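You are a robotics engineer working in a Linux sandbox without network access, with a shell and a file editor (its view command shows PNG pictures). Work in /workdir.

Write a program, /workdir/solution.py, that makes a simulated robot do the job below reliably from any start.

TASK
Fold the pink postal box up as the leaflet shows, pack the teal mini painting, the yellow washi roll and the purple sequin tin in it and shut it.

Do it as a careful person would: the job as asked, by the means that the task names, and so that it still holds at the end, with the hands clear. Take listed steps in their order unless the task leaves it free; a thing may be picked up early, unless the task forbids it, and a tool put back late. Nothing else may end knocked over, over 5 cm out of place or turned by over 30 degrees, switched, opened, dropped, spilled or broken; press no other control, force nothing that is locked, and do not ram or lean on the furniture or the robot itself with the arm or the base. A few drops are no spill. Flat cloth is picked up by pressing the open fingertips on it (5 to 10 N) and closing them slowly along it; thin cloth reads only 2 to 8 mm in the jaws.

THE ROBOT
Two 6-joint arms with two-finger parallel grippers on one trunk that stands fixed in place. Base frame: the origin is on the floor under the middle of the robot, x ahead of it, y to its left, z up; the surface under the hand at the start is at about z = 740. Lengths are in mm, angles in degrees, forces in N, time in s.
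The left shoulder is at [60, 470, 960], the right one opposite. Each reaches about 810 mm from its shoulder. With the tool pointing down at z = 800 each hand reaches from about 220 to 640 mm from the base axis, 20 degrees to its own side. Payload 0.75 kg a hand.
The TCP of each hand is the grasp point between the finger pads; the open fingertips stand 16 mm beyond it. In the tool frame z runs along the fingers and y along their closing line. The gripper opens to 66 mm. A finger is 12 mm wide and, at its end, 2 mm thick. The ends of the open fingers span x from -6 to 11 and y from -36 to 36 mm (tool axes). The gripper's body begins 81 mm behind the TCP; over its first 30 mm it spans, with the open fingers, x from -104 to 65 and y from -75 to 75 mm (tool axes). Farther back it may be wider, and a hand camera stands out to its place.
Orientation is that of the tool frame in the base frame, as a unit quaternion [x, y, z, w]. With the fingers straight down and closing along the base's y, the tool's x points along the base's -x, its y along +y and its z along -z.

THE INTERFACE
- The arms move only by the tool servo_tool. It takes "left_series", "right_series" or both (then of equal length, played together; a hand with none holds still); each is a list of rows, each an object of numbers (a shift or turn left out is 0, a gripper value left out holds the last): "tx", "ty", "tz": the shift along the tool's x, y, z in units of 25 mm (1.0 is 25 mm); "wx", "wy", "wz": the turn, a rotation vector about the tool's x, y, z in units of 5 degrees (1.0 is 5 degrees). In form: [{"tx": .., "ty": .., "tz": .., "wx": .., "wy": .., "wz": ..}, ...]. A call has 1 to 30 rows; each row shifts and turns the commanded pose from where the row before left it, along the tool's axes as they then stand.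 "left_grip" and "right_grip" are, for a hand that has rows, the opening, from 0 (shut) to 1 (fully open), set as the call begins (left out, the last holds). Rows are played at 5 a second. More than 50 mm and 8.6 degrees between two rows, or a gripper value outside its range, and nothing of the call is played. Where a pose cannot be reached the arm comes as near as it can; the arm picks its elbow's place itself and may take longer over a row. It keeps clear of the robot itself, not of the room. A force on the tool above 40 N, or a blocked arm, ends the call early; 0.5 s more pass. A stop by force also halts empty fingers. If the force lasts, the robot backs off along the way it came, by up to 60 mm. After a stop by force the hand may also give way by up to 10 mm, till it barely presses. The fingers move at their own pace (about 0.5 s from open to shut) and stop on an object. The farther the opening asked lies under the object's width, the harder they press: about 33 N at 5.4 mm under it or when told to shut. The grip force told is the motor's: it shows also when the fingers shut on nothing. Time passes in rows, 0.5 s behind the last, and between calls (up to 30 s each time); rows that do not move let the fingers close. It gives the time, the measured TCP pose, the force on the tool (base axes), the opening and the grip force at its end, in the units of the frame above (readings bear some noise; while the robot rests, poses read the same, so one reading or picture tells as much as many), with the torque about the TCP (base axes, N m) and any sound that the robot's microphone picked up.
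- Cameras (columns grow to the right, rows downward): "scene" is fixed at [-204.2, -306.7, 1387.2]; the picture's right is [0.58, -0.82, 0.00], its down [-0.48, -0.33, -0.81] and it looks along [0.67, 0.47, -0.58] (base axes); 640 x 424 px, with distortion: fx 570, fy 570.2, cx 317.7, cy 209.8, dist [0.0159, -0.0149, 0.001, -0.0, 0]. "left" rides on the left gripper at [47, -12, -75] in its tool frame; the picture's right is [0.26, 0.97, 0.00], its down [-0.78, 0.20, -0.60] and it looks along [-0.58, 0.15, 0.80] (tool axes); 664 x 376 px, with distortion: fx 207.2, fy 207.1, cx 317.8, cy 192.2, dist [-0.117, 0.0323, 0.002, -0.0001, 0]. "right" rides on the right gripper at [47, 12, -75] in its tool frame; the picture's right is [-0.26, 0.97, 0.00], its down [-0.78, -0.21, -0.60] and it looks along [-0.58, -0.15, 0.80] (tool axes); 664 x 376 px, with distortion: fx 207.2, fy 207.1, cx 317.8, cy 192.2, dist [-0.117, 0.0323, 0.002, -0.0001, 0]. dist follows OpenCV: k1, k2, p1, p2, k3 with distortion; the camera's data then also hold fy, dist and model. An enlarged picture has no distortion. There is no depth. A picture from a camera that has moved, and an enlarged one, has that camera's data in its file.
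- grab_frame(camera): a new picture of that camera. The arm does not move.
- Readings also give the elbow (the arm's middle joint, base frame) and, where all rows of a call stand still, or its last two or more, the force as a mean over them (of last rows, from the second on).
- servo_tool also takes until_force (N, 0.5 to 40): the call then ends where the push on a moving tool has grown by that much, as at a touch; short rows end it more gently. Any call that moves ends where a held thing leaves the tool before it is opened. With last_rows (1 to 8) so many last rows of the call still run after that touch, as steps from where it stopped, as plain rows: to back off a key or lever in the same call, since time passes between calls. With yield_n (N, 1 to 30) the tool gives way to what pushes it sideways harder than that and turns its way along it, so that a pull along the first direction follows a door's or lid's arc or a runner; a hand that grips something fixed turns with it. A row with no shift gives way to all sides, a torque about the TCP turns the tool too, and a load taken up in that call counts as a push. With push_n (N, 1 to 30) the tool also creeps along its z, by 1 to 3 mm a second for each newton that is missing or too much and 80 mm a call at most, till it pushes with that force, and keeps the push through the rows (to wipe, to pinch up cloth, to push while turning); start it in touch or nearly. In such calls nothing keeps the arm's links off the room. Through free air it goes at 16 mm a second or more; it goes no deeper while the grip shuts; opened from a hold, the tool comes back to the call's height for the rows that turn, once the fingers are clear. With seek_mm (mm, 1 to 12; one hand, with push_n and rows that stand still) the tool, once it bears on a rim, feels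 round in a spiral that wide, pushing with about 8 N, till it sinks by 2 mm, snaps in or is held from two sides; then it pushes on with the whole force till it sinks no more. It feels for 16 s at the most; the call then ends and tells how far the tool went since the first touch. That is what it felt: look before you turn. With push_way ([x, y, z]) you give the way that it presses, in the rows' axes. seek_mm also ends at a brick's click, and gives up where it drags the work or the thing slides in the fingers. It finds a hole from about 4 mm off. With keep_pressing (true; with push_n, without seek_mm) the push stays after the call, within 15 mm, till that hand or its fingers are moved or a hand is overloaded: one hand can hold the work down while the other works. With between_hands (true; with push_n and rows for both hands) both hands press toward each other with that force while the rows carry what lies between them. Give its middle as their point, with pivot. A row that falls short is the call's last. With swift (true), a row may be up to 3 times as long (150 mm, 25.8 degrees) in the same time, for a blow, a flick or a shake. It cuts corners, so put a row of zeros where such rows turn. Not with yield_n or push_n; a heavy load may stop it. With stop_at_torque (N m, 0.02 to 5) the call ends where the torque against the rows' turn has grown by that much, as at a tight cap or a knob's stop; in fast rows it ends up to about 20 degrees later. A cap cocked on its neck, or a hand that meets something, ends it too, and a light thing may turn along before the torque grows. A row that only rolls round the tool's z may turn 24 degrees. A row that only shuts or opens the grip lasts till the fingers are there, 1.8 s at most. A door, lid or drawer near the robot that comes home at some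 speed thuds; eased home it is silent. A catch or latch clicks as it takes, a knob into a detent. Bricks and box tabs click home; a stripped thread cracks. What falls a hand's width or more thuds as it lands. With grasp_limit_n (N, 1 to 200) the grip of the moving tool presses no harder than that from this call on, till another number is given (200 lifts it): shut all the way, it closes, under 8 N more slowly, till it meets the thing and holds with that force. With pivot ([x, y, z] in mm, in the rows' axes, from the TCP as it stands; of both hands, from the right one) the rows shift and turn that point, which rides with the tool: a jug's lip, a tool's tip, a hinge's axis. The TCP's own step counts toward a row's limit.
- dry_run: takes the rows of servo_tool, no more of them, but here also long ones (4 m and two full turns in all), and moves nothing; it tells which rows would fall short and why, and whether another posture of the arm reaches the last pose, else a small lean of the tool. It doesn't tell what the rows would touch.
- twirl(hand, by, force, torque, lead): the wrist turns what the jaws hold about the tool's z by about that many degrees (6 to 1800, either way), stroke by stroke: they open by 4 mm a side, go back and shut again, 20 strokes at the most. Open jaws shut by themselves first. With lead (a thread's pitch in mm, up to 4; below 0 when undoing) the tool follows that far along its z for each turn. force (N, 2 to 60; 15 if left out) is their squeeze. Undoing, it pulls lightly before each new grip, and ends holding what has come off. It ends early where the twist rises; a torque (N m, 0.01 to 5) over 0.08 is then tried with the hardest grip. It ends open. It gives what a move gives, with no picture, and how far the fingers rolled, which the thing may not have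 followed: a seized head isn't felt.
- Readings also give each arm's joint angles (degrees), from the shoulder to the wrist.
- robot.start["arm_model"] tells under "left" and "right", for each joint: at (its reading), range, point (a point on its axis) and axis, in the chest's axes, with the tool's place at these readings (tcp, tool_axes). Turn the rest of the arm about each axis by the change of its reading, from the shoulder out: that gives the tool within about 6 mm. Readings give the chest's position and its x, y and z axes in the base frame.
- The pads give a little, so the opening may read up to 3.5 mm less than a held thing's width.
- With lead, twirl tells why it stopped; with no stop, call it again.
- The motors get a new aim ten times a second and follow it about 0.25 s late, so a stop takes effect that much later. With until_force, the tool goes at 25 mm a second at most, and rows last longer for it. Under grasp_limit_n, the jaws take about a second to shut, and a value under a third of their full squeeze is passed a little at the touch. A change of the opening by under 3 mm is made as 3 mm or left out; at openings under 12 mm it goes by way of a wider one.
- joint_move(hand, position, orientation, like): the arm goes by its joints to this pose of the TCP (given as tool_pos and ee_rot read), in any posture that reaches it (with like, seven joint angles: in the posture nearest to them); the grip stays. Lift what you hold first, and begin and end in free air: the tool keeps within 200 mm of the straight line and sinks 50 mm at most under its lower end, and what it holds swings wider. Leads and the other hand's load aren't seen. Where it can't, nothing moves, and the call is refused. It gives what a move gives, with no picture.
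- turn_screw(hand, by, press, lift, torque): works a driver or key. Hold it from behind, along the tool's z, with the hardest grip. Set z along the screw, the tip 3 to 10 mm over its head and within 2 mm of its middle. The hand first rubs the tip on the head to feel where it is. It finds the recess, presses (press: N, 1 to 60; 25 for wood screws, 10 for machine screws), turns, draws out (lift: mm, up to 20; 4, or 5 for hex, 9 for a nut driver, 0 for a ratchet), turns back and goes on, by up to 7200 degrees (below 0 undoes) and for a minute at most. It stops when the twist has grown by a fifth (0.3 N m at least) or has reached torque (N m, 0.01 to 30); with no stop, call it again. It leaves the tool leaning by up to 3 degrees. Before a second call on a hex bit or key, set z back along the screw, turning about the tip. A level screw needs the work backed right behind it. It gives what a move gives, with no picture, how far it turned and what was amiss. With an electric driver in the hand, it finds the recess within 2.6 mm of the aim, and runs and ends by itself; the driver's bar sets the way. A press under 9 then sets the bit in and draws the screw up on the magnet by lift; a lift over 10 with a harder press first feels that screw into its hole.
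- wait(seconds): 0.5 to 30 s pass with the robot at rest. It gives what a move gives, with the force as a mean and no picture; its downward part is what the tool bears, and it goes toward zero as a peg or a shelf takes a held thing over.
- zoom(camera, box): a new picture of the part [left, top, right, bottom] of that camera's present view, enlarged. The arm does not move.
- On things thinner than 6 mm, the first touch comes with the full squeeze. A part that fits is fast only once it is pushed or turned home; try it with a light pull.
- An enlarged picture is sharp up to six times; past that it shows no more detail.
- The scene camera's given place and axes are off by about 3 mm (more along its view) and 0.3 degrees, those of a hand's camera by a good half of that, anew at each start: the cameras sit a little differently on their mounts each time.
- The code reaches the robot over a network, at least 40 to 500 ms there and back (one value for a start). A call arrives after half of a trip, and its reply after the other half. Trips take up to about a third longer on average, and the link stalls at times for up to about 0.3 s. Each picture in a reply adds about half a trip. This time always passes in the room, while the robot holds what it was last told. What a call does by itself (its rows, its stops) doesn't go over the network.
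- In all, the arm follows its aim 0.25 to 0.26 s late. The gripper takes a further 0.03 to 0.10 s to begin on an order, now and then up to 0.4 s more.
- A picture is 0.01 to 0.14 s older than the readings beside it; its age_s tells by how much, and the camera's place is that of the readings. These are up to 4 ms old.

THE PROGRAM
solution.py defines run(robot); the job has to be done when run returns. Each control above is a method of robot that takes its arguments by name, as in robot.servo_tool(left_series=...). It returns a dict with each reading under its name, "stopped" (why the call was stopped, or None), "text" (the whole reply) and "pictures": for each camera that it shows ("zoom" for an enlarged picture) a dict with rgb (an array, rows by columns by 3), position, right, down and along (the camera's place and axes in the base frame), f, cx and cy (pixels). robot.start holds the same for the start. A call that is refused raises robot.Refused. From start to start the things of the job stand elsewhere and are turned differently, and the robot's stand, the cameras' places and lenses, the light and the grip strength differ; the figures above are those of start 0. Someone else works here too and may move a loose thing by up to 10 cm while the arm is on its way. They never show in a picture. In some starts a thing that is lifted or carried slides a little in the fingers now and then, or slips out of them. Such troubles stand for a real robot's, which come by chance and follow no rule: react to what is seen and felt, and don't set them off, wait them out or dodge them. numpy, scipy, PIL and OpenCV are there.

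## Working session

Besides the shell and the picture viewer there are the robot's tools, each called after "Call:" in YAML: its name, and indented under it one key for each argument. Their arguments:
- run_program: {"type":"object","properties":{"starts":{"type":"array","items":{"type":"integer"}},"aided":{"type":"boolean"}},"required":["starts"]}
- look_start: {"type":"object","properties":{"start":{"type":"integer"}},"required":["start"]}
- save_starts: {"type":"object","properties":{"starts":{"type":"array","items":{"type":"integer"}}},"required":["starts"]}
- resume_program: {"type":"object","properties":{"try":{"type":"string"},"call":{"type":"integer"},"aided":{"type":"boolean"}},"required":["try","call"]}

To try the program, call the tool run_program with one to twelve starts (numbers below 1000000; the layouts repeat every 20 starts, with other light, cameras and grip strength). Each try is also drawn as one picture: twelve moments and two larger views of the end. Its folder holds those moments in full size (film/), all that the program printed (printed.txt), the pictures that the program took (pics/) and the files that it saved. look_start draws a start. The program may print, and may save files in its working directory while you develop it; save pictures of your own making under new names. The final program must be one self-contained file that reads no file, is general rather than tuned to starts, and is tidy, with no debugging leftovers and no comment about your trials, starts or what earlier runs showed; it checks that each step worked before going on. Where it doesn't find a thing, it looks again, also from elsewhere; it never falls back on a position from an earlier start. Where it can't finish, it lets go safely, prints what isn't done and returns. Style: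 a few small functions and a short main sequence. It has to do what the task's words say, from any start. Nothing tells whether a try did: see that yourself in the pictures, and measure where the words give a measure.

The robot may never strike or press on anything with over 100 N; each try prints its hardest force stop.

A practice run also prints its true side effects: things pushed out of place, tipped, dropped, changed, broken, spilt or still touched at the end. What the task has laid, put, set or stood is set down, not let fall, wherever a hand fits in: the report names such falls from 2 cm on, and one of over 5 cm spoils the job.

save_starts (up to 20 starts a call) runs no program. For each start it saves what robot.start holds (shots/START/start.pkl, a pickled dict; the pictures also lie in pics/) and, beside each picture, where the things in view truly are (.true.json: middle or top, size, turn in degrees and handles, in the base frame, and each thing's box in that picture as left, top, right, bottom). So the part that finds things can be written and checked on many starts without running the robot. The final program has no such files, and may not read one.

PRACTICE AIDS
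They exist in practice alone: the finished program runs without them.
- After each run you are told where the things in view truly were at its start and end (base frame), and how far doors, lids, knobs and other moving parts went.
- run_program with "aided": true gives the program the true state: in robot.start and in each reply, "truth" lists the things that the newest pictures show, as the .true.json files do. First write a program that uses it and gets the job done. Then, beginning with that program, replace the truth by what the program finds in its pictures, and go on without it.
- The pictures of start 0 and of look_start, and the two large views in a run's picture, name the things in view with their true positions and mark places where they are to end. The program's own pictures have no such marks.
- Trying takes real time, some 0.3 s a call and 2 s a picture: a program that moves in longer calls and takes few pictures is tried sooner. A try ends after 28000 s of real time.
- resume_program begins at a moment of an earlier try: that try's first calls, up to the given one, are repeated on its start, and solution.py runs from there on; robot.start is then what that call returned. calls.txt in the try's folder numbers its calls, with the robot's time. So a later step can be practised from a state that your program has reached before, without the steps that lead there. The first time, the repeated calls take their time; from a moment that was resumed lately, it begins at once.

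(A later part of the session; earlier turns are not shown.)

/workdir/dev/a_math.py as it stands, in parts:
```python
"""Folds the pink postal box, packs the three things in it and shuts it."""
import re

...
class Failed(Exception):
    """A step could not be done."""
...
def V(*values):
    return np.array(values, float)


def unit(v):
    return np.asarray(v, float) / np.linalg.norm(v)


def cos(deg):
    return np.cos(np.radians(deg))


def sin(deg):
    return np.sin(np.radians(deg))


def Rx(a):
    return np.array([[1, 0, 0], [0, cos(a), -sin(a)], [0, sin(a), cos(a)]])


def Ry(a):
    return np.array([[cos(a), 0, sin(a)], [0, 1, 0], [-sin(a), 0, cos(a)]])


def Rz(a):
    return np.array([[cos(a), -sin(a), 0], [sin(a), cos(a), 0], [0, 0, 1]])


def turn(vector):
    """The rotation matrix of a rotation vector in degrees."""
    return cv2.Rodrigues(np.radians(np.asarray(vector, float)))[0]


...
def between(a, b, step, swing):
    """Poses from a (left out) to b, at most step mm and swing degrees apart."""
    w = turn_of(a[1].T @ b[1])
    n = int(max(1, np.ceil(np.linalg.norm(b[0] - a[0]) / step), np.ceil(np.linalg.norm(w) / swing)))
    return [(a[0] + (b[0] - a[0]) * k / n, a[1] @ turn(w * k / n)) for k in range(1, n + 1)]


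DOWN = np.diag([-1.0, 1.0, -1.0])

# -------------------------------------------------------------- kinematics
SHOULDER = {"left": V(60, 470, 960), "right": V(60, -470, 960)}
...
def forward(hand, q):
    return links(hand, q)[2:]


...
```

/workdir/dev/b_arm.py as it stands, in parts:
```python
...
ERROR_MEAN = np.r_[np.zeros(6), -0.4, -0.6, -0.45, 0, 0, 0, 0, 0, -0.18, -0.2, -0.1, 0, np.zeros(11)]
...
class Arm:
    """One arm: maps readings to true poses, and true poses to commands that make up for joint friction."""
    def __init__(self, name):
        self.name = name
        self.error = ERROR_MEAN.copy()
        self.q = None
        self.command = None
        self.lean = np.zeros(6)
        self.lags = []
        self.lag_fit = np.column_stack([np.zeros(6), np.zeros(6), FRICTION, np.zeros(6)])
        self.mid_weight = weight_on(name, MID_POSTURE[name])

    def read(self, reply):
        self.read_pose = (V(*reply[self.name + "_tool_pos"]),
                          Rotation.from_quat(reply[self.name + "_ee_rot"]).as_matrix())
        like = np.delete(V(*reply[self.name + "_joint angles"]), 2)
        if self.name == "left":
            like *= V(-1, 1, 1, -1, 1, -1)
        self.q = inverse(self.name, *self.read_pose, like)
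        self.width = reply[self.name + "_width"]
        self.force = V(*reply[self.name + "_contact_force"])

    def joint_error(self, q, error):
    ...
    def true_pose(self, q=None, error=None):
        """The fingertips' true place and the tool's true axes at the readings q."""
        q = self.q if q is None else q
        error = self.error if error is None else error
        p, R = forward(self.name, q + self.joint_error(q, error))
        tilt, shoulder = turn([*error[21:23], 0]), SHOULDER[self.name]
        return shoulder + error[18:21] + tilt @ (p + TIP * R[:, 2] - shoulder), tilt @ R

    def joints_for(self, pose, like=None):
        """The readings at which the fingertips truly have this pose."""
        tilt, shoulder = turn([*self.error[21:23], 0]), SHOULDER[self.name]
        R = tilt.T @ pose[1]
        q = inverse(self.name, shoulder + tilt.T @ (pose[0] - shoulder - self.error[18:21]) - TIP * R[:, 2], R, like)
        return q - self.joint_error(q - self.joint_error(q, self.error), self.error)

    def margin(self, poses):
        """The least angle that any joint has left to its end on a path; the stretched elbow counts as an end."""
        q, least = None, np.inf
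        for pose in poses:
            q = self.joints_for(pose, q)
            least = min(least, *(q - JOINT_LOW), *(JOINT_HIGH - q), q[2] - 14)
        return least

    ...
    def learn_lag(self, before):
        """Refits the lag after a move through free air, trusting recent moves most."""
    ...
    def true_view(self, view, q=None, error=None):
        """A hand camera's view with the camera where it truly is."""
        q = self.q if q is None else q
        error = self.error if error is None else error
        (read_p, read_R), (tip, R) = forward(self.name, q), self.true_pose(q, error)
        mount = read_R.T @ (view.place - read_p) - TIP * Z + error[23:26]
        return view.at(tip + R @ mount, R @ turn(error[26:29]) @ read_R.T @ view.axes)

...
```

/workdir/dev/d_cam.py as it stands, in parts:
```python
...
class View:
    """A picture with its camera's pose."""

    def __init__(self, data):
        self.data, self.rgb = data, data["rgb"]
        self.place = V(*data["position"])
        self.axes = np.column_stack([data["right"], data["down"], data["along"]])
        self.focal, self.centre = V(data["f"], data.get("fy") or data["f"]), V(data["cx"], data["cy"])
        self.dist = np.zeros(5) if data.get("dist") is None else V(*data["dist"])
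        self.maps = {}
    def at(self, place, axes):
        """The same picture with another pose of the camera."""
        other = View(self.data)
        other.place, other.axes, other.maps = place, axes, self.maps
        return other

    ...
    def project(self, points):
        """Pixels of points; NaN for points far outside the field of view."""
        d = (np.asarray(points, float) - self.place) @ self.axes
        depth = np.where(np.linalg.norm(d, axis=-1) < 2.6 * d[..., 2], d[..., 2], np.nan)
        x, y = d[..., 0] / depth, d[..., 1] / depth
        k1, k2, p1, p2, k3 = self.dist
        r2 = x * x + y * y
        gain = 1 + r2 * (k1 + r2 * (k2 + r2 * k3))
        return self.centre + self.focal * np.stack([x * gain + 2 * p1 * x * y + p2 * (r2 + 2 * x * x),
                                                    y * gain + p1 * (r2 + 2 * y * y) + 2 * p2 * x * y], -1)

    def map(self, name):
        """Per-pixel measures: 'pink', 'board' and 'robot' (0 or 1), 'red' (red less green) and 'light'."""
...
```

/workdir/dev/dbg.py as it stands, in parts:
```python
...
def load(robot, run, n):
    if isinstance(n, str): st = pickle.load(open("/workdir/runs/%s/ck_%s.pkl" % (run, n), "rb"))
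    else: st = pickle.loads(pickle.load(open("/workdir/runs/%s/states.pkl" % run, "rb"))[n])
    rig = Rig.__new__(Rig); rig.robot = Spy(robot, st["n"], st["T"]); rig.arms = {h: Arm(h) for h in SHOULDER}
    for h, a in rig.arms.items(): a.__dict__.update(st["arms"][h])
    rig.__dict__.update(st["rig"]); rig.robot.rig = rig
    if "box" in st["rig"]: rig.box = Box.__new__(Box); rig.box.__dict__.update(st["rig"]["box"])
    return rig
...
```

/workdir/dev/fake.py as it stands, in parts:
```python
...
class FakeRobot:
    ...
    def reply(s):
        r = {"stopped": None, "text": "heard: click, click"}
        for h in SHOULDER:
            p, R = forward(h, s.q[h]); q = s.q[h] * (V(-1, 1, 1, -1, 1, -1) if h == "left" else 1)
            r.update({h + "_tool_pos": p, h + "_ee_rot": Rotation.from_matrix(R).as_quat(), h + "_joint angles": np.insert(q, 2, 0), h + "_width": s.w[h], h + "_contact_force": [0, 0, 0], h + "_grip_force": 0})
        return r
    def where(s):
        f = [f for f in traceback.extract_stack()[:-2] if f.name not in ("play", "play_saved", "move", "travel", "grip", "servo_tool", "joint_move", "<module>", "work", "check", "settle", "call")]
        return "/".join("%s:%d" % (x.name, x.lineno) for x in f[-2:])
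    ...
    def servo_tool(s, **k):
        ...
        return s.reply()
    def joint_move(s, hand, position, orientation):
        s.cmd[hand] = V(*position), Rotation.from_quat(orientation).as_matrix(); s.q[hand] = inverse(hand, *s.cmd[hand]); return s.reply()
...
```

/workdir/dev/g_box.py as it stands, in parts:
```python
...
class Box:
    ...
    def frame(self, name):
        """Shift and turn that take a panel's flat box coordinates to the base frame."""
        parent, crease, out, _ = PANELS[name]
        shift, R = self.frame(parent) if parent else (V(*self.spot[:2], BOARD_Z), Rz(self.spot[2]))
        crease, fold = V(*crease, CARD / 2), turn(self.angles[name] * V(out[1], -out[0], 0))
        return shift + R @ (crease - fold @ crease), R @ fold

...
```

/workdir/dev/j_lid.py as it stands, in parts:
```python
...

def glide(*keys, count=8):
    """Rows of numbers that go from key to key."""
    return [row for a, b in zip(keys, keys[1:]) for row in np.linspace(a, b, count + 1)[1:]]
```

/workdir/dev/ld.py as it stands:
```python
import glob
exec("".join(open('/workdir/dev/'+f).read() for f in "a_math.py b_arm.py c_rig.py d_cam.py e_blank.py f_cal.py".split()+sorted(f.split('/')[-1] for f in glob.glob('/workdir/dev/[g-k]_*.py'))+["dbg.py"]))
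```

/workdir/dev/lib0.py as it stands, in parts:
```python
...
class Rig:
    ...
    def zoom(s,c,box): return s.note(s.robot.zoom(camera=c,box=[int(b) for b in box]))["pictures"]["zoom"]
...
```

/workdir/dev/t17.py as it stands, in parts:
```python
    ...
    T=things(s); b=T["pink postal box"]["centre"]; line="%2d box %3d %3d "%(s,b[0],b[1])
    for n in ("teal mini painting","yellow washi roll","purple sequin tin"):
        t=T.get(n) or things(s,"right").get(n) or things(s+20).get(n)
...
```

```bash
mkdir -p /workdir/src && cd /workdir/src && cp ../dev/a_math.py a_math.py && cp ../dev/b_arm.py b_arm.py && python3 - <<'EOF'
s=open('a_math.py').read()
s=s.replace('''DOWN = np.diag([-1.0, 1.0, -1.0])
''','''def glide(*keys, count=8):
    """Numbers, or rows of numbers, that go evenly from key to key; the first key is left out."""
    return [row for a, b in zip(keys, keys[1:]) for row in np.linspace(a, b, count + 1)[1:]]


def raised(pose, height):
    return pose[0] + height * Z, pose[1]


def drawn_back(pose, distance):
    return pose[0] - distance * pose[1][:, 2], pose[1]


def closing(way, lean=0.0, tilt=0.0):
    """Tool axes: fingers down with y along way, then the tips swung by lean toward y and by tilt toward x."""
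    return np.column_stack([np.cross(way, -Z), way, -Z]) @ Rx(-lean) @ Ry(tilt)


def pointing(heading, tilt, spin):
    """Tool axes: fingers down and turned by spin, then tilted so that they point toward heading."""
    return turn(tilt * V(sin(heading), -cos(heading), 0)) @ Rz(spin) @ closing(Y)

''')
open('a_math.py','w').write(s)
s=open('b_arm.py').read()
s=s.replace('''        self.command = None
''','''        self.command, self.command_known = None, False
''')
s=s.replace('''        self.force = V(*reply[self.name + "_contact_force"])
''','')
open('b_arm.py','w').write(s)
EOF
cat > c_rig.py <<'EOF'


REST = {"left": (V(270, 490, 1080), closing(Y)), "right": (V(270, -400, 1080), closing(Y))}
OPEN, FIRM = 66.0, 200


class Rig:
    """The robot, moved in true poses of the fingertips, and what it knows of the box."""

    def __init__(self, robot):
        self.robot = robot
        self.arms = {name: Arm(name) for name in SHOULDER}
        self.box = self.home = None
        self.scene_error = np.zeros(6)
        self.note(robot.start)

    def note(self, reply):
        self.reply = reply
        for arm in self.arms.values():
            arm.read(reply)

    def pose(self, hand):
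        return self.arms[hand].true_pose()

    def swing(self, hand, pose):
        """A move by the joints through free air, after which the commanded pose is known exactly."""
        arm = self.arms[hand]
        p, R = forward(hand, arm.joints_for(pose))
        self.note(self.robot.joint_move(hand=hand, position=p.tolist(), like=list(self.reply[hand + "_joint angles"]),
                                        orientation=Rotation.from_matrix(R).as_quat().tolist()))
        arm.command, arm.command_known = (p, R), True
        self.check_stop([hand])

    def check_stop(self, hands):
        if self.reply["stopped"] or "out of reach" in self.reply["text"]:
            for hand in hands:
                self.arms[hand].command, self.arms[hand].command_known = self.arms[hand].read_pose, False
            raise Failed(self.reply["stopped"] or "a pose was out of reach")

    def play(self, paths, press=0, way=-Z, width=None, slips=0, **options):
        """Runs the hands through their lists of poses together; the jaws may lose their load slips times."""
        if width is not None:
            options.update({hand + "_grip": float(min(1, width / OPEN)) for hand in paths})
        rows = {hand: self.arms[hand].rows(poses, press, way) for hand, poses in paths.items()}
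        count = max(map(len, rows.values()))
        for first in range(0, count, 30):
            series = {hand + "_series": (r + [{}] * (count - len(r)))[first:first + 30] for hand, r in rows.items()}
            self.note(self.robot.servo_tool(**series, **options))
            try:
                self.check_stop(paths)
            except Failed as stop:
                if "left the tool" not in str(stop) or not slips:
                    raise
                done = min(first + int(re.search(r"\d+", "%s 1" % stop).group()) - 1, count - 1) / count
                rest = {hand: poses[int(done * len(poses)):] for hand, poses in paths.items()}
                return self.play(rest, np.ravel(press)[int(done * np.size(press)):], way, None, slips - 1, **options)

    def follow(self, hand, poses, **options):
        self.play({hand: poses}, **options)

    def move(self, hand, *poses, step=20, swing=6, **options):
        """Straight lines through the poses."""
        path = [self.pose(hand)]
        for pose in poses:
            path += between(path[-1], pose, step, swing)
        self.follow(hand, path[1:], **options)

    def travel(self, hand, pose, height=880, **options):
        """Rises to a clear height, goes over by the joints and comes down to a pose in free air."""
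        arm, (here, R) = self.arms[hand], self.pose(hand)
        first, last = (V(*here[:2], max(here[2], height)), R), (V(*pose[0][:2], max(pose[0][2], height)), pose[1])
        if not arm.command_known:
            self.move(hand, first)
            self.swing(hand, first)
        before, a, b = arm.q, arm.joints_for(first, arm.q), arm.joints_for(last)
        count = int(max(np.abs(b - a).sum() / 12, np.linalg.norm(last[0] - first[0]) / 35)) + 1
        over = [(first[0] + s * (last[0] - first[0]), arm.true_pose(a + s * (b - a))[1]) for s in glide(0, 1, count=count)]
        self.follow(hand, between(self.pose(hand), first, 25, 8) + over + between(last, pose, 20, 8), **options)
        arm.learn_lag(before)

    def grip(self, hand, width, **options):
        self.note(self.robot.servo_tool(**{hand + "_series": [{}] * 2, hand + "_grip": float(min(1, width / OPEN))}, **options))
        self.check_stop([hand])

    def check_width(self, hand, low, high, what):
        if not low < self.arms[hand].width < high:
            raise Failed("%s is not in the %s hand" % (what, hand))

    def wait(self, seconds):
        self.note(self.robot.wait(seconds=seconds))

    def picture(self, camera):
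        """A new picture, with the camera where the robot says that it is."""
        self.note(self.robot.grab_frame(camera=camera))
        return View(self.reply["pictures"][camera])

    def view(self, camera):
        """A new picture, with the camera where it truly is."""
        told = self.picture(camera)
        return told.nudged(self.scene_error) if camera == "scene" else self.arms[camera].true_view(told)

    def close_up(self, points):
        """An enlarged scene picture that takes in these points."""
        pixels = self.scene.project(points)
        low, high = np.maximum(np.nanmin(pixels, 0), 0), np.minimum(np.nanmax(pixels, 0), self.scene.rgb.shape[1::-1])
        self.note(self.robot.zoom(camera="scene", box=[int(edge) for edge in (*low, *high)]))
        return View(self.reply["pictures"]["zoom"]).nudged(self.scene_error)
EOF
sed -i 's/        self.scene_error = np.zeros(6)/        self.scene, self.scene_error = View(robot.start["pictures"]["scene"]), np.zeros(6)/' c_rig.py
cat > d_box.py <<'EOF'


# ----------------------------------------------------------------- the box

# Box frame: origin on the board under the middle of the floor panel; x away from the robot, y toward the lid.
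BOARD_Z, CARD = 748.0, 3.0
SIGN = {"near": -1, "far": 1, "front": -1, "back": 1}


def panel_table():
    """Each panel's parent, a point of its crease, the way it extends from there, and its outline, all lying flat."""
    def mirrored(*half):
        return [*half, *((-x, y) for x, y in half[::-1])]

    panels = {"floor": (None, (0, -66.5), Y, mirrored((71.5, -66.5), (71.5, 66.5))),
              "front": ("floor", (0, -66.5), -Y, mirrored((73, -66.5), (73, -137))),
              "top": ("front", (0, -136.5), -Y, mirrored((69, -137), (68.7, -143.5))),
              "inner": ("top", (0, -143.5), -Y, mirrored((68.7, -143.5), (65.8, -211), (56.5, -211), (54.5, -214),
                                                         (24, -214), (22, -211))),
              "back": ("floor", (0, 66.5), Y, mirrored((71.5, 66.5), (71.5, 137.2))),
              "lid": ("back", (0, 137.2), Y, mirrored((67.8, 137.2), (67.8, 260.2))),
              "flap": ("lid", (0, 260.2), Y, mirrored((62.3, 260.2), (50.7, 322)))}
    wall = V((71.5, -63.7), (141.3, -63.7), (141.3, 63.7), (71.5, 63.7))
    ear = V((74.7, 63.7), (139.5, 63.7), (139.5, 103.3), (129.5, 123.2), (74.7, 123.2))
    wing = V((67.8, 143.7), (79, 146), (92.5, 154), (104, 167), (117, 186), (129, 211.5), (129, 229.2), (67.8, 253.3))
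    for side in ("near", "far"):
        s = SIGN[side]
        panels[side + " side"] = ("floor", (71.5 * s, 0), s * X, wall * (s, 1))
        panels[side + " wing"] = ("lid", (67.5 * s, 0), s * X, wing * (s, 1))
        for end in ("front", "back"):
            panels["%s %s ear" % (side, end)] = (side + " side", (0, 63.5 * SIGN[end]), SIGN[end] * Y, ear * (s, SIGN[end]))
    return panels


PANELS = panel_table()


def panel_at(points, chart=np.full((600, 320), -1, np.int16)):
    """The number of the panel that each point of the flat blank lies on, or -1."""
    if chart.max() < 0:
        for number, panel in enumerate(PANELS.values()):
            cv2.fillPoly(chart, [np.round(V(*panel[3]) + (160, 240)).astype(np.int32)], number)
    cells = np.clip(np.nan_to_num(points[..., :2]) + (160.5, 240.5), 0, (319, 599)).astype(int)
    return chart[cells[..., 1], cells[..., 0]]


def rim_table():
    """Points along all panels' edges: their panels' numbers, their places on the flat blank and the way out there."""
    rows = []
    for number, panel in enumerate(PANELS.values()):
        corners = np.column_stack([panel[3], np.zeros(len(panel[3]))])
        sides = np.roll(corners, -1, 0) - corners
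        sense = np.sign(np.cross(corners, sides).sum())
        for corner, side, length in zip(corners, sides, np.linalg.norm(sides, axis=1)):
            for s in np.linspace(2.5, length - 2.5, int(length / 4)) if length > 9 else []:
                rows.append((number, corner + side * s / length, sense * np.cross(side / length, Z)))
    return [np.array(column) for column in zip(*rows)]


RIM_PANEL, RIM, RIM_OUT = rim_table()


class Box:
    """Where the box is (x, y, yaw) and how far each crease is folded; the floor's angle tips the whole box."""

    def __init__(self, spot, angles=None):
        self.spot, self.angles = V(*spot), {**dict.fromkeys(PANELS, 0.0), **(angles or {})}
        self.frames = {None: (V(*spot[:2], BOARD_Z), Rz(spot[2]))}
        for name, (parent, crease, out, _) in PANELS.items():
            shift, R = self.frames[parent]
            crease, fold = V(*crease, CARD / 2), turn(self.angles[name] * V(out[1], -out[0], 0))
            self.frames[name] = shift + R @ (crease - fold @ crease), R @ fold
        self.shifts, self.turns = (np.array(column) for column in zip(*map(self.frames.get, PANELS)))

    def folded(self, angles):
        return Box(self.spot, {**self.angles, **angles})

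    def moved(self, x, y):
        return Box((x, y, 0), self.angles)

    def toward(self, angles, step):
        """The box's states on the way to these fold angles."""
        first, last = V(*map(self.angles.get, angles)), V(*angles.values())
        count = int(np.abs(last - first).max() / step) + 1
        return [self.folded(dict(zip(angles, row))) for row in glide(first, last, count=count)]

    def at(self, points, name=None):
        """Where points of a panel, given as on the flat blank, are in the base frame."""
        shift, R = self.frames[name]
        return np.asarray(points, float) @ R.T + shift

    def local(self, points):
        shift, R = self.frames[None]
        return (points - shift) @ R

    def pose(self, point, R, finger=(0, 0, 0), name=None):
        """The pose that puts a point of the tool (from between the fingertips) at a point of the box or of a panel."""
        R = Rz(self.spot[2]) @ R
        return self.at(point, name) - R @ V(*finger), R

    def pinch(self, name, point, toward, face=1):
        """The pose with the fingertips on both faces of a panel at a point, pointing along it as told."""
        R = self.frames[name][1]
        y, z = face * R[:, 2], R @ unit(toward)
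        return self.at((*point, CARD / 2)[:3], name), np.column_stack([np.cross(y, z), y, z])

    def rim(self, eye, offset=0):
        """The rim points of the panels' faces that are turned to the eye."""
        inner_face = np.sum((eye - self.shifts) * self.turns[:, :, 2], axis=1) > CARD / 2
        flat = RIM + offset + np.outer(inner_face[RIM_PANEL], CARD * Z)
        return np.einsum("nij,nj->ni", self.turns[RIM_PANEL], flat) + self.shifts[RIM_PANEL]

    def meets(self, eye, rays):
        """Which of these rays from the eye meet the card."""
        start, rays = np.einsum("pi,pij->pj", eye - self.shifts, self.turns)[:, None], rays @ self.turns
        reach = (CARD / 2 - start[..., 2]) / (rays[..., 2] + 1e-12)
        on_panel = panel_at(start + reach[..., None] * rays) == np.arange(len(PANELS))[:, None]
        return np.any(on_panel & (reach > 0), axis=0)
EOF
cat > e_see.py <<'EOF'


# ---------------------------------------------------------------- pictures

def colour_maps(rgb):
    """Per-pixel measures: 'card' (1 on pink, -1 on all else, 0 on the robot), 'rose' and a mask for each thing."""
    r, g, b = cv2.GaussianBlur(rgb.astype(np.float32), (0, 0), 0.7).transpose(2, 0, 1) + 4
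    red, blue, total = np.log(r / g), np.log(b / g), r + g + b
    pink = (red + blue > 0.12) & (red > 0.08) & (blue < red) & (blue > -0.15) & (r - g > 12)
    dark = cv2.morphologyEx(((total < 200) & ~pink).astype(np.uint8), cv2.MORPH_OPEN, np.ones((6, 6)))
    robot = cv2.dilate(dark, np.ones((3, 3))) > 0
    maps = {"card": np.where(robot, 0, 2.0 * pink - 1), "rose": np.where(robot, np.nan, r + b - 2 * g),
            "teal mini painting": (red < -0.3) & (np.abs(blue) < 0.25) & (g - r > 12),
            "yellow washi roll": (blue < -0.5) & (red > -0.1) & (red < -0.45 * blue) & (g - b > 20),
            "purple sequin tin": (blue > 0.27) & (red > 0.1) & (blue > red) & (b - g > 14)}
    return {name: values.astype(np.float32) for name, values in maps.items()}


class View:
    """A picture with its camera's pose."""

    def __init__(self, data):
        self.rgb, self.maps = data["rgb"], colour_maps(data["rgb"])
        self.place = V(*data["position"])
        self.axes = np.column_stack([data["right"], data["down"], data["along"]])
        self.focal, self.centre = V(data["f"], data.get("fy") or data["f"]), V(data["cx"], data["cy"])
        self.dist = np.zeros(5) if data.get("dist") is None else V(*data["dist"])

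    def at(self, place, axes):
        """The same picture with another pose of the camera."""
        other = copy.copy(self)
        other.place, other.axes = place, axes
        return other

    def nudged(self, x):
        return self.at(self.place + x[:3], turn(x[3:6]) @ self.axes)

    def project(self, points):
        """Pixels of points; NaN for points far outside the field of view."""
        d = (np.asarray(points, float) - self.place) @ self.axes
        depth = np.where(np.linalg.norm(d, axis=-1) < 2.6 * d[..., 2], d[..., 2], np.nan)
        x, y = d[..., 0] / depth, d[..., 1] / depth
        k1, k2, p1, p2, k3 = self.dist
        r2 = x * x + y * y
        gain = 1 + r2 * (k1 + r2 * (k2 + r2 * k3))
        return self.centre + self.focal * np.stack([x * gain + 2 * p1 * x * y + p2 * (r2 + 2 * x * x),
                                                    y * gain + p1 * (r2 + 2 * y * y) + 2 * p2 * x * y], -1)

    def rays(self, pixels):
        flat = cv2.undistortPoints(((pixels - self.centre) / self.focal)[:, None], np.eye(3), self.dist)[:, 0]
        return np.column_stack([flat, np.ones(len(flat))]) @ self.axes.T

    def sample(self, name, pixels):
        """A map's values at these pixels; NaN outside the picture."""
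        flat = np.nan_to_num(pixels.reshape(-1, 2), nan=-99).astype(np.float32)
        grid = np.vstack([flat, np.zeros((512 - len(flat) % 512, 2), np.float32)]).reshape(-1, 512, 2)
        values = cv2.remap(self.maps[name], grid[..., 0], grid[..., 1], cv2.INTER_LINEAR, borderValue=np.nan)
        return values.ravel()[:len(flat)].reshape(pixels.shape[:-1])


def grid(*ranges):
    return np.stack(np.meshgrid(*ranges, indexing="ij"), -1).reshape(-1, len(ranges)).astype(float)


# ---------------------------------------------------------- seeing the box

def free_rim(view, box):
    """Which rim points have no card behind or before them."""
    return ~box.meets(view.place, box.rim(view.place, 6 * RIM_OUT) - view.place)


def rim_edges(view, box, reach):
    """Finds the box's outline within reach pixels of where it should be: (rim numbers, pixels, pixel normals)."""
    here = view.project(box.rim(view.place))
    along = view.project(box.rim(view.place, np.cross(Z, RIM_OUT))) - here
    normal = along[:, ::-1] * V(1, -1) / np.linalg.norm(along, axis=1)[:, None]
    normal *= np.sign(np.sum(normal * (view.project(box.rim(view.place, RIM_OUT)) - here), axis=1))[:, None]
    steps = np.arange(-reach - 2, reach + 2.1, 0.5)
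    profile = view.sample("rose", here[:, None] + steps[None, :, None] * normal[:, None])
    fall = np.nan_to_num(profile[:, :-4] - profile[:, 4:])
    peak, row = fall[:, 1:-1].argmax(axis=1) + 1, np.arange(len(here))
    a, b, c = fall[row, peak - 1], fall[row, peak], fall[row, peak + 1]
    found = here + (steps[peak + 2] + 0.25 * (a - c) / np.minimum(a - 2 * b + c, -1e-3))[:, None] * normal
    good = (free_rim(view, box) & (b > 8) & (a > 0) & (c > 0) & (view.sample("card", found - 3 * normal) > 0.5)
            & (view.sample("card", found + 5 * normal) < -0.5))
    return row[good], found[good], normal[good]


def fit_rim(model, x, spread, noise, reaches=(14, 8, 5, 4, 3, 3)):
    """Fits x, where model(x) gives views and a box, to the box's outline; returns x and its covariance."""
    def misfit(x):
        views, box = model(x)
        return np.nan_to_num(np.concatenate([np.sum((view.project(box.rim(view.place)[rows]) - found) * normal, axis=1)
                                             for view, (rows, found, normal) in zip(views, edges)]))

    for reach in reaches:
        views, box = model(x)
        edges = [rim_edges(view, box, reach) for view in views]
        errors, change = misfit(x), np.zeros(len(x))
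        slopes = np.column_stack([(misfit(x + 0.01 * step) - errors) / 0.01 for step in np.eye(len(x))])
        for _ in range(10):
            weighted = slopes.T / (1 + ((errors + slopes @ change) / max(0.6, reach / 6)) ** 2) / noise ** 2
            covariance = np.linalg.inv(weighted @ slopes + np.diag(spread ** -2.0))
            change = -covariance @ (weighted @ errors + x / spread ** 2)
        x = x + change
    if len(errors) < 40 or np.mean(np.abs(misfit(x)) < 0.7 + noise) < 0.65:
        raise Failed("the box was not found in the pictures")
    return x, covariance


def match_silhouette(views, box, loose):
    """Shifts the box and swings its loose panels till it covers as much pink, and as little else, as it can."""
    pixels = [grid(range(4, view.rgb.shape[1], 9), range(4, view.rgb.shape[0], 9)) for view in views]
    sights = [(view.place, view.rays(p), np.nan_to_num(view.sample("card", p))) for view, p in zip(views, pixels)]
    units = np.diag([1, 1, 0.2] + [0.6] * len(loose))

    def changed(x):
        x = units @ x
        return Box(box.spot + x[:3], {**box.angles, **{name: box.angles[name] + d for name, d in zip(loose, x[3:])}})

    def score(x):
        guess = changed(x)
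        return sum(card[guess.meets(eye, rays)].sum() for eye, rays, card in sights) - 0.1 * np.abs(x).sum()

    best = np.zeros(len(units))
    for sizes in ((10, 25, 50, 90), (8, 20, 45), (5, 14), (3, 8)):
        for way in np.eye(len(units)):
            best = max([best] + [best + sign * size * way for size in sizes for sign in (1, -1)], key=score)
    return changed(best)


def fit_box(views, box, loose):
    """The box as the views show it; panels that are not loose are near their expected angles."""
    box = match_silhouette(views, box, loose)
    folds = [10 if name in loose else 0.1 if name == "floor" else 1.5 for name in PANELS]
    doubt = [V(2, 2, 2, 0.4, 0.4, 0.4) if view.focal[0] < 400 else V(1, 1, 1, 0.03, 0.03, 0.03) for view in views]

    def model(x):
        shift, swing, *nudges = np.split(x, [3, *range(3 + len(PANELS), len(x), 6)])
        return ([view.nudged(nudge) for view, nudge in zip(views, nudges)],
                Box(box.spot + shift, {name: box.angles[name] + d for name, d in zip(PANELS, swing)}))

    spread = np.concatenate([V(10, 10, 4), folds, *doubt])
    return model(fit_rim(model, np.zeros(len(spread)), spread, 1.5)[0])[1]


def look(rig, *loose):
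    """Brings the box's place and its folds up to date from all cameras."""
    around = rig.box.rim(rig.scene.place)[::8, None] + grid((-30, 30), (-30, 30), (0, 30))
    rig.box = fit_box([rig.close_up(around.reshape(-1, 3)), rig.view("left"), rig.view("right")], rig.box, loose)


def look_over(rig, *loose):
    """Looks at the box with the left hand's camera above it."""
    point = (0, 340, 230) if rig.box.angles["back"] > 10 else (0, 170, 150)
    rig.travel("left", rig.box.pose(point, closing(X)), BOARD_Z + point[2] - 30)
    look(rig, *loose)
EOF
cat > f_cal.py <<'EOF'


# ------------------------------------------------------------- calibration

SURVEY = {"left": [(-70, 200, 110, -90, 10, -10), (20, 150, 80, -20, 15, -80), (30, 40, 80, -30, 20, -20),
                   (-40, -60, 90, -90, 35, -60), (-100, -60, 80, -80, 20, 30), (-110, 60, 100, -120, 30, -100),
                   (-60, 60, 130, -70, 0, 50), (0, -100, 90, -70, 30, 0), (-30, 230, 80, -90, 30, -120)],
          "right": [(-70, -220, 110, 90, 15, 0), (10, -230, 80, 60, 30, 80), (-100, -150, 90, 90, 25, -20),
                    (-30, -150, 90, 90, 45, 120), (-40, -130, 110, 50, 25, 50), (-110, -200, 70, 110, 30, 60),
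                    (20, -190, 100, 30, 35, 130), (-30, -80, 80, 80, 35, 10), (-100, 20, 90, 90, 40, 70)]}


def blank_in(view):
    """The flat blank as one view shows it."""
    flat = grid(range(-140, 141, 14), range(-210, 321, 14), [BOARD_Z + CARD])
    spots = grid(range(200, 700, 10), range(-250, 600, 10), [0])
    pink = np.nansum(view.sample("card", view.project(spots[:, None] + flat[panel_at(flat) >= 0])), axis=1)
    rough = match_silhouette([view], Box(spots[pink.argmax()]), ()).spot
    return Box(rough + fit_rim(lambda x: ([view], Box(rough + x)), np.zeros(3), V(30, 30, 10), 0.7, (6, 4, 3))[0])


def camera_fix(view, blank):
    """The shift and turn that put a hand camera where the blank's rim shows it to be, and their covariance."""
    inside, outside = (blank.rim(view.place, gap * RIM_OUT)[free_rim(view, blank)] for gap in (-8, 8))

    def score(x):
        guess = view.nudged(x)
        return np.sum((view.sample("card", guess.project(inside)) > 0) & (view.sample("card", guess.project(outside)) < 0))

    start = max((np.r_[0, 0, 0, view.axes @ spin] for spin in grid(range(-8, 9), range(-8, 9), (-4, 0, 4))), key=score)
    return fit_rim(lambda x: ([view.nudged(x)], blank), start, V(30, 30, 30, 10, 10, 10), 0.5)


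def find_box(rig):
    """Finds the flat blank and fits the scene camera's pose to it."""
    for hand in REST:
        rig.swing(hand, REST[hand])
    rig.scene_error = np.zeros(6)
    scene = rig.view("scene")
    blank = blank_in(scene)
    close = rig.close_up(blank.at(grid((-150, 150), (-220, 330), [0])))
    rig.scene_error = fit_rim(lambda x: ([scene.nudged(x), close.nudged(x)], blank), np.zeros(6),
                              V(3, 3, 3, 0.3, 0.3, 0.3), 1.0, (4, 3))[0]
    rig.box = rig.home = blank


def calibrate(rig, hand):
    """Looks at the blank from several postures and works out where the hand truly is."""
    arm, sightings = rig.arms[hand], []
    for x, y, z, heading, tilt, spin in SURVEY[hand]:
        tip, R = rig.box.at((x, y, z)), pointing(heading, tilt, spin)
        nearer = unit((SHOULDER[hand] - tip) * V(1, 1, 0))
        poses = [(np.maximum(tip, (310, -np.inf, 0)) + distance * nearer, R) for distance in range(0, 120, 10)]
        for pose in [p for p in poses if arm.margin([p]) > 14 and arm.joints_for(p)[4] > 15][:1]:
            rig.travel(hand, pose, 0, width=OPEN)
            told = rig.picture(hand)
            with contextlib.suppress(Failed):
                fix, covariance = camera_fix(arm.true_view(told), rig.box)
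                sightings.append((arm.q, told, arm.true_view(told).nudged(fix), covariance))
                if len(sightings) == 2:
                    arm.calibrate(sightings)
    if len(sightings) < 5 or arm.calibrate(sightings) > 3:
        arm.error = ERROR_MEAN.copy()
        raise Failed("the %s hand's pictures of the blank do not agree" % hand)
    rig.travel(hand, REST[hand], 950)


def get_bearings(rig):
    find_box(rig)
    for hand in REST:
        calibrate(rig, hand)
EOF
sed -i 's/^import re$/import contextlib\nimport copy\nimport re/' a_math.py
grep -h "^left\|^right" ../runs/025_start8/printed.txt ../runs/021_start9/printed.txt ../runs/009_start12/printed.txt | cut -c1-100; ls ../runs/025_start8/pics | head -8; cat ../runs/025_start8/pics/$(ls ../runs/025_start8/pics | grep zoom.json | head -1); python3 -c "
import cv2,glob
for f in sorted(glob.glob('../runs/025_start8/pics/*zoom.png'))[:3]: print(cv2.imread(f).shape)"
```

```text
left 9 0.5010156336554915 [-0.7  0.3 -0.2  2.9 -1.   0.7 -0.4 -0.5 -0.5 -0.  -0.  -0.   0.   0.  -0.
right 9 0.33974569082829614 [ 0.1  0.5 -0.2  0.1  0.6  2.2 -0.4 -0.6 -0.5 -0.  -0.  -0.   0.   0.  -
left 9 0.4905768433618078 [-1.4  0.2 -0.1  4.4  1.5  3.1 -0.4 -0.5 -0.6  0.   0.  -0.1  0.   0.  -0.
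right 9 0.40011076281591046 [-0.6 -0.1  0.1  1.5 -1.  -1.6 -0.5 -0.5 -0.5 -0.1 -0.1 -0.   0.   0.  -
left 9 0.4095896907821695 [ -1.    0.6  -0.2   2.6  -4.8  -2.3  -0.3  -0.5  -0.5  -0.1  -0.    0.   
right 9 0.3507269738786391 [ 0.3 -0.2  0.3 -0.6 -0.2 -3.1 -0.3 -0.6 -0.6 -0.   0.  -0.  -0.   0.  -0
000_left.json
000_left.png
000_right.json
000_right.png
000_scene.json
000_scene.png
003_scene.json
003_scene.png
{"position": [375.8, -383.1, 1700.1], "right": [0.997, -0.0779, 0.0], "down": [-0.0682, -0.8717, -0.4853], "along": [0.0378, 0.4838, -0.8744], "f": 1040.1, "cx": 326.3, "cy": 313.3, "age_s": 0.05}(422, 640, 3)
```

```bash
cd /workdir/src && python3 - <<'EOF'
s=open('d_box.py').read()
a=s.index("def panel_at("); b=s.index("def rim_table")
s=s[:a]+'''def panel_chart():
    chart = np.full((600, 320), -1, np.int16)
    for number, panel in enumerate(PANELS.values()):
        cv2.fillPoly(chart, [np.round(V(*panel[3]) + (160, 240)).astype(np.int32)], number)
    return chart


def panel_at(points):
    """The number of the panel that each point of the flat blank lies on, or -1."""
    cells = np.clip(np.nan_to_num(points[..., :2]) + (160.5, 240.5), 0, (319, 599)).astype(int)
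    return CHART[cells[..., 1], cells[..., 0]]


'''+s[b:]
s=s.replace("RIM_PANEL, RIM, RIM_OUT = rim_table()","CHART = panel_chart()\nRIM_PANEL, RIM, RIM_OUT = rim_table()")
open('d_box.py','w').write(s)
s=open('e_see.py').read()
s=s.replace('''    doubt = [V(2, 2, 2, 0.4, 0.4, 0.4) if view.focal[0] < 400 else V(1, 1, 1, 0.03, 0.03, 0.03) for view in views]
''','''    doubt = [V(1, 1, 1, 0.03, 0.03, 0.03)] + [V(2, 2, 2, 0.4, 0.4, 0.4)] * (len(views) - 1)
''').replace('"""The box as the views show it; panels','"""The box as a scene view and hand views show it; panels')
open('e_see.py','w').write(s)
EOF
cat > ld.py <<'EOF'
import glob, pickle, json, time, sys, os
for _f in sorted(glob.glob('/workdir/src/[a-m]_*.py')): exec(compile(open(_f).read(), _f, "exec"))
np.set_printoptions(precision=1, suppress=True, linewidth=200)
def true_things(s,cam="scene"):
    d=json.load(open(glob.glob('/workdir/shots/%d/pics/*%s.true.json'%(s,cam))[0])); return {t["name"]:t for t in (d if isinstance(d,list) else d['things'])}
def shot(s): return pickle.load(open('/workdir/shots/%d/start.pkl'%s,'rb'))
def tile(ims,n,w=480):
    ims=[cv2.resize(i,(w,int(w*.62)),interpolation=cv2.INTER_AREA) for i in ims]; ims+=[ims[0]*0]*(-len(ims)%n)
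    return np.vstack([np.hstack(ims[i:i+n]) for i in range(0,len(ims),n)])
def painted(v):
    im=np.ascontiguousarray(v.rgb[...,::-1])//2
    im[v.maps["card"]>0]=(200,120,255); im[v.maps["card"]==0]=0
    for n,c in (("teal mini painting",(255,255,0)),("yellow washi roll",(0,255,255)),("purple sequin tin",(255,0,90))): im[v.maps[n]>0]=c
    return im
EOF
cat > t1.py <<'EOF'
exec(open('ld.py').read())
ims=[]
for s in range(40):
    v=View(shot(s)["pictures"]["scene"]); b=true_things(s)["pink postal box"]; t=time.time()
    try: r=blank_in(v).spot-V(*b["centre"][:2],b["yaw"])
    except Failed as e: r=e
    print(s,r,"%.1fs"%(time.time()-t),end=" | " if s%3<2 else "\n"); ims.append(painted(v))
cv2.imwrite('/tmp/a.png',tile(ims[:20],5,384)); cv2.imwrite('/tmp/b.png',tile(ims[20:],5,384))
EOF
python3 t1.py
```

```text
0 [ 1.6 -4.  -0.1] 0.6s | 1 [-0.9  3.2 -0.6] 0.4s | 2 [ 0.8 -0.3  0.3] 0.3s
3 [5.9 0.4 0. ] 0.4s | 4 [-0.1  2.7 -0. ] 0.3s | 5 [ 1.9 -1.9  0.1] 0.3s
6 [ 4.7 -3.6 -0.6] 0.4s | 7 [ 2.8 -1.5  0.2] 0.3s | 8 [ 1.1 -2.1  0.5] 0.4s
9 [ 1.9  2.7 -0.5] 0.3s | 10 [-5.2 -0.5 -0.4] 0.3s | 11 [-4.1 -4.7 -0.4] 0.4s
12 [-6.7 -6.3  0.4] 0.3s | 13 [-3.6 -2.5 -0.2] 0.3s | 14 [ 2.3  0.6 -0.5] 0.3s
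15 [-2.9 -4.4  0.2] 0.3s | 16 [-6.4 -7.4 -0. ] 0.3s | 17 [-0.9 -1.9 -0.6] 0.5s
18 [-2.7 -4.4 -0.4] 0.3s | 19 [-1.6  1.  -0. ] 0.3s | 20 [-1.8  2.2 -0.1] 0.3s
21 [ 2.  -1.3 -0.4] 0.3s | 22 [3.6 5.9 0.1] 0.3s | 23 [7.1 1.9 0.2] 0.3s
24 [-3.2  1.6 -0.2] 0.3s | 25 [-0.1 -0.1  0.3] 0.3s | 26 [-7.5 -2.6 -0.1] 0.3s
27 [ 0.8 -2.   0.1] 0.3s | 28 [-2.6  4.4  0.5] 0.3s | 29 [-2.4  1.3 -0.3] 0.5s
30 [-1.8  0.5 -0.5] 0.3s | 31 [ 0.9  1.9 -0.1] 0.3s | 32 [ -9.6 -13.2   0.2] 0.3s
33 [ 4.9 -7.8 -0.3] 0.3s | 34 [ 2.8 -2.9 -0.3] 0.3s | 35 [-0.2 -2.   0.1] 0.5s
36 [-1.4  1.6 -0.5] 0.3s | 37 [ 2.1 -6.5 -0.6] 0.3s | 38 [ 2.2  1.3 -0.4] 0.3s
39 [-5.7  2.9  0.1] 0.3s | 
```

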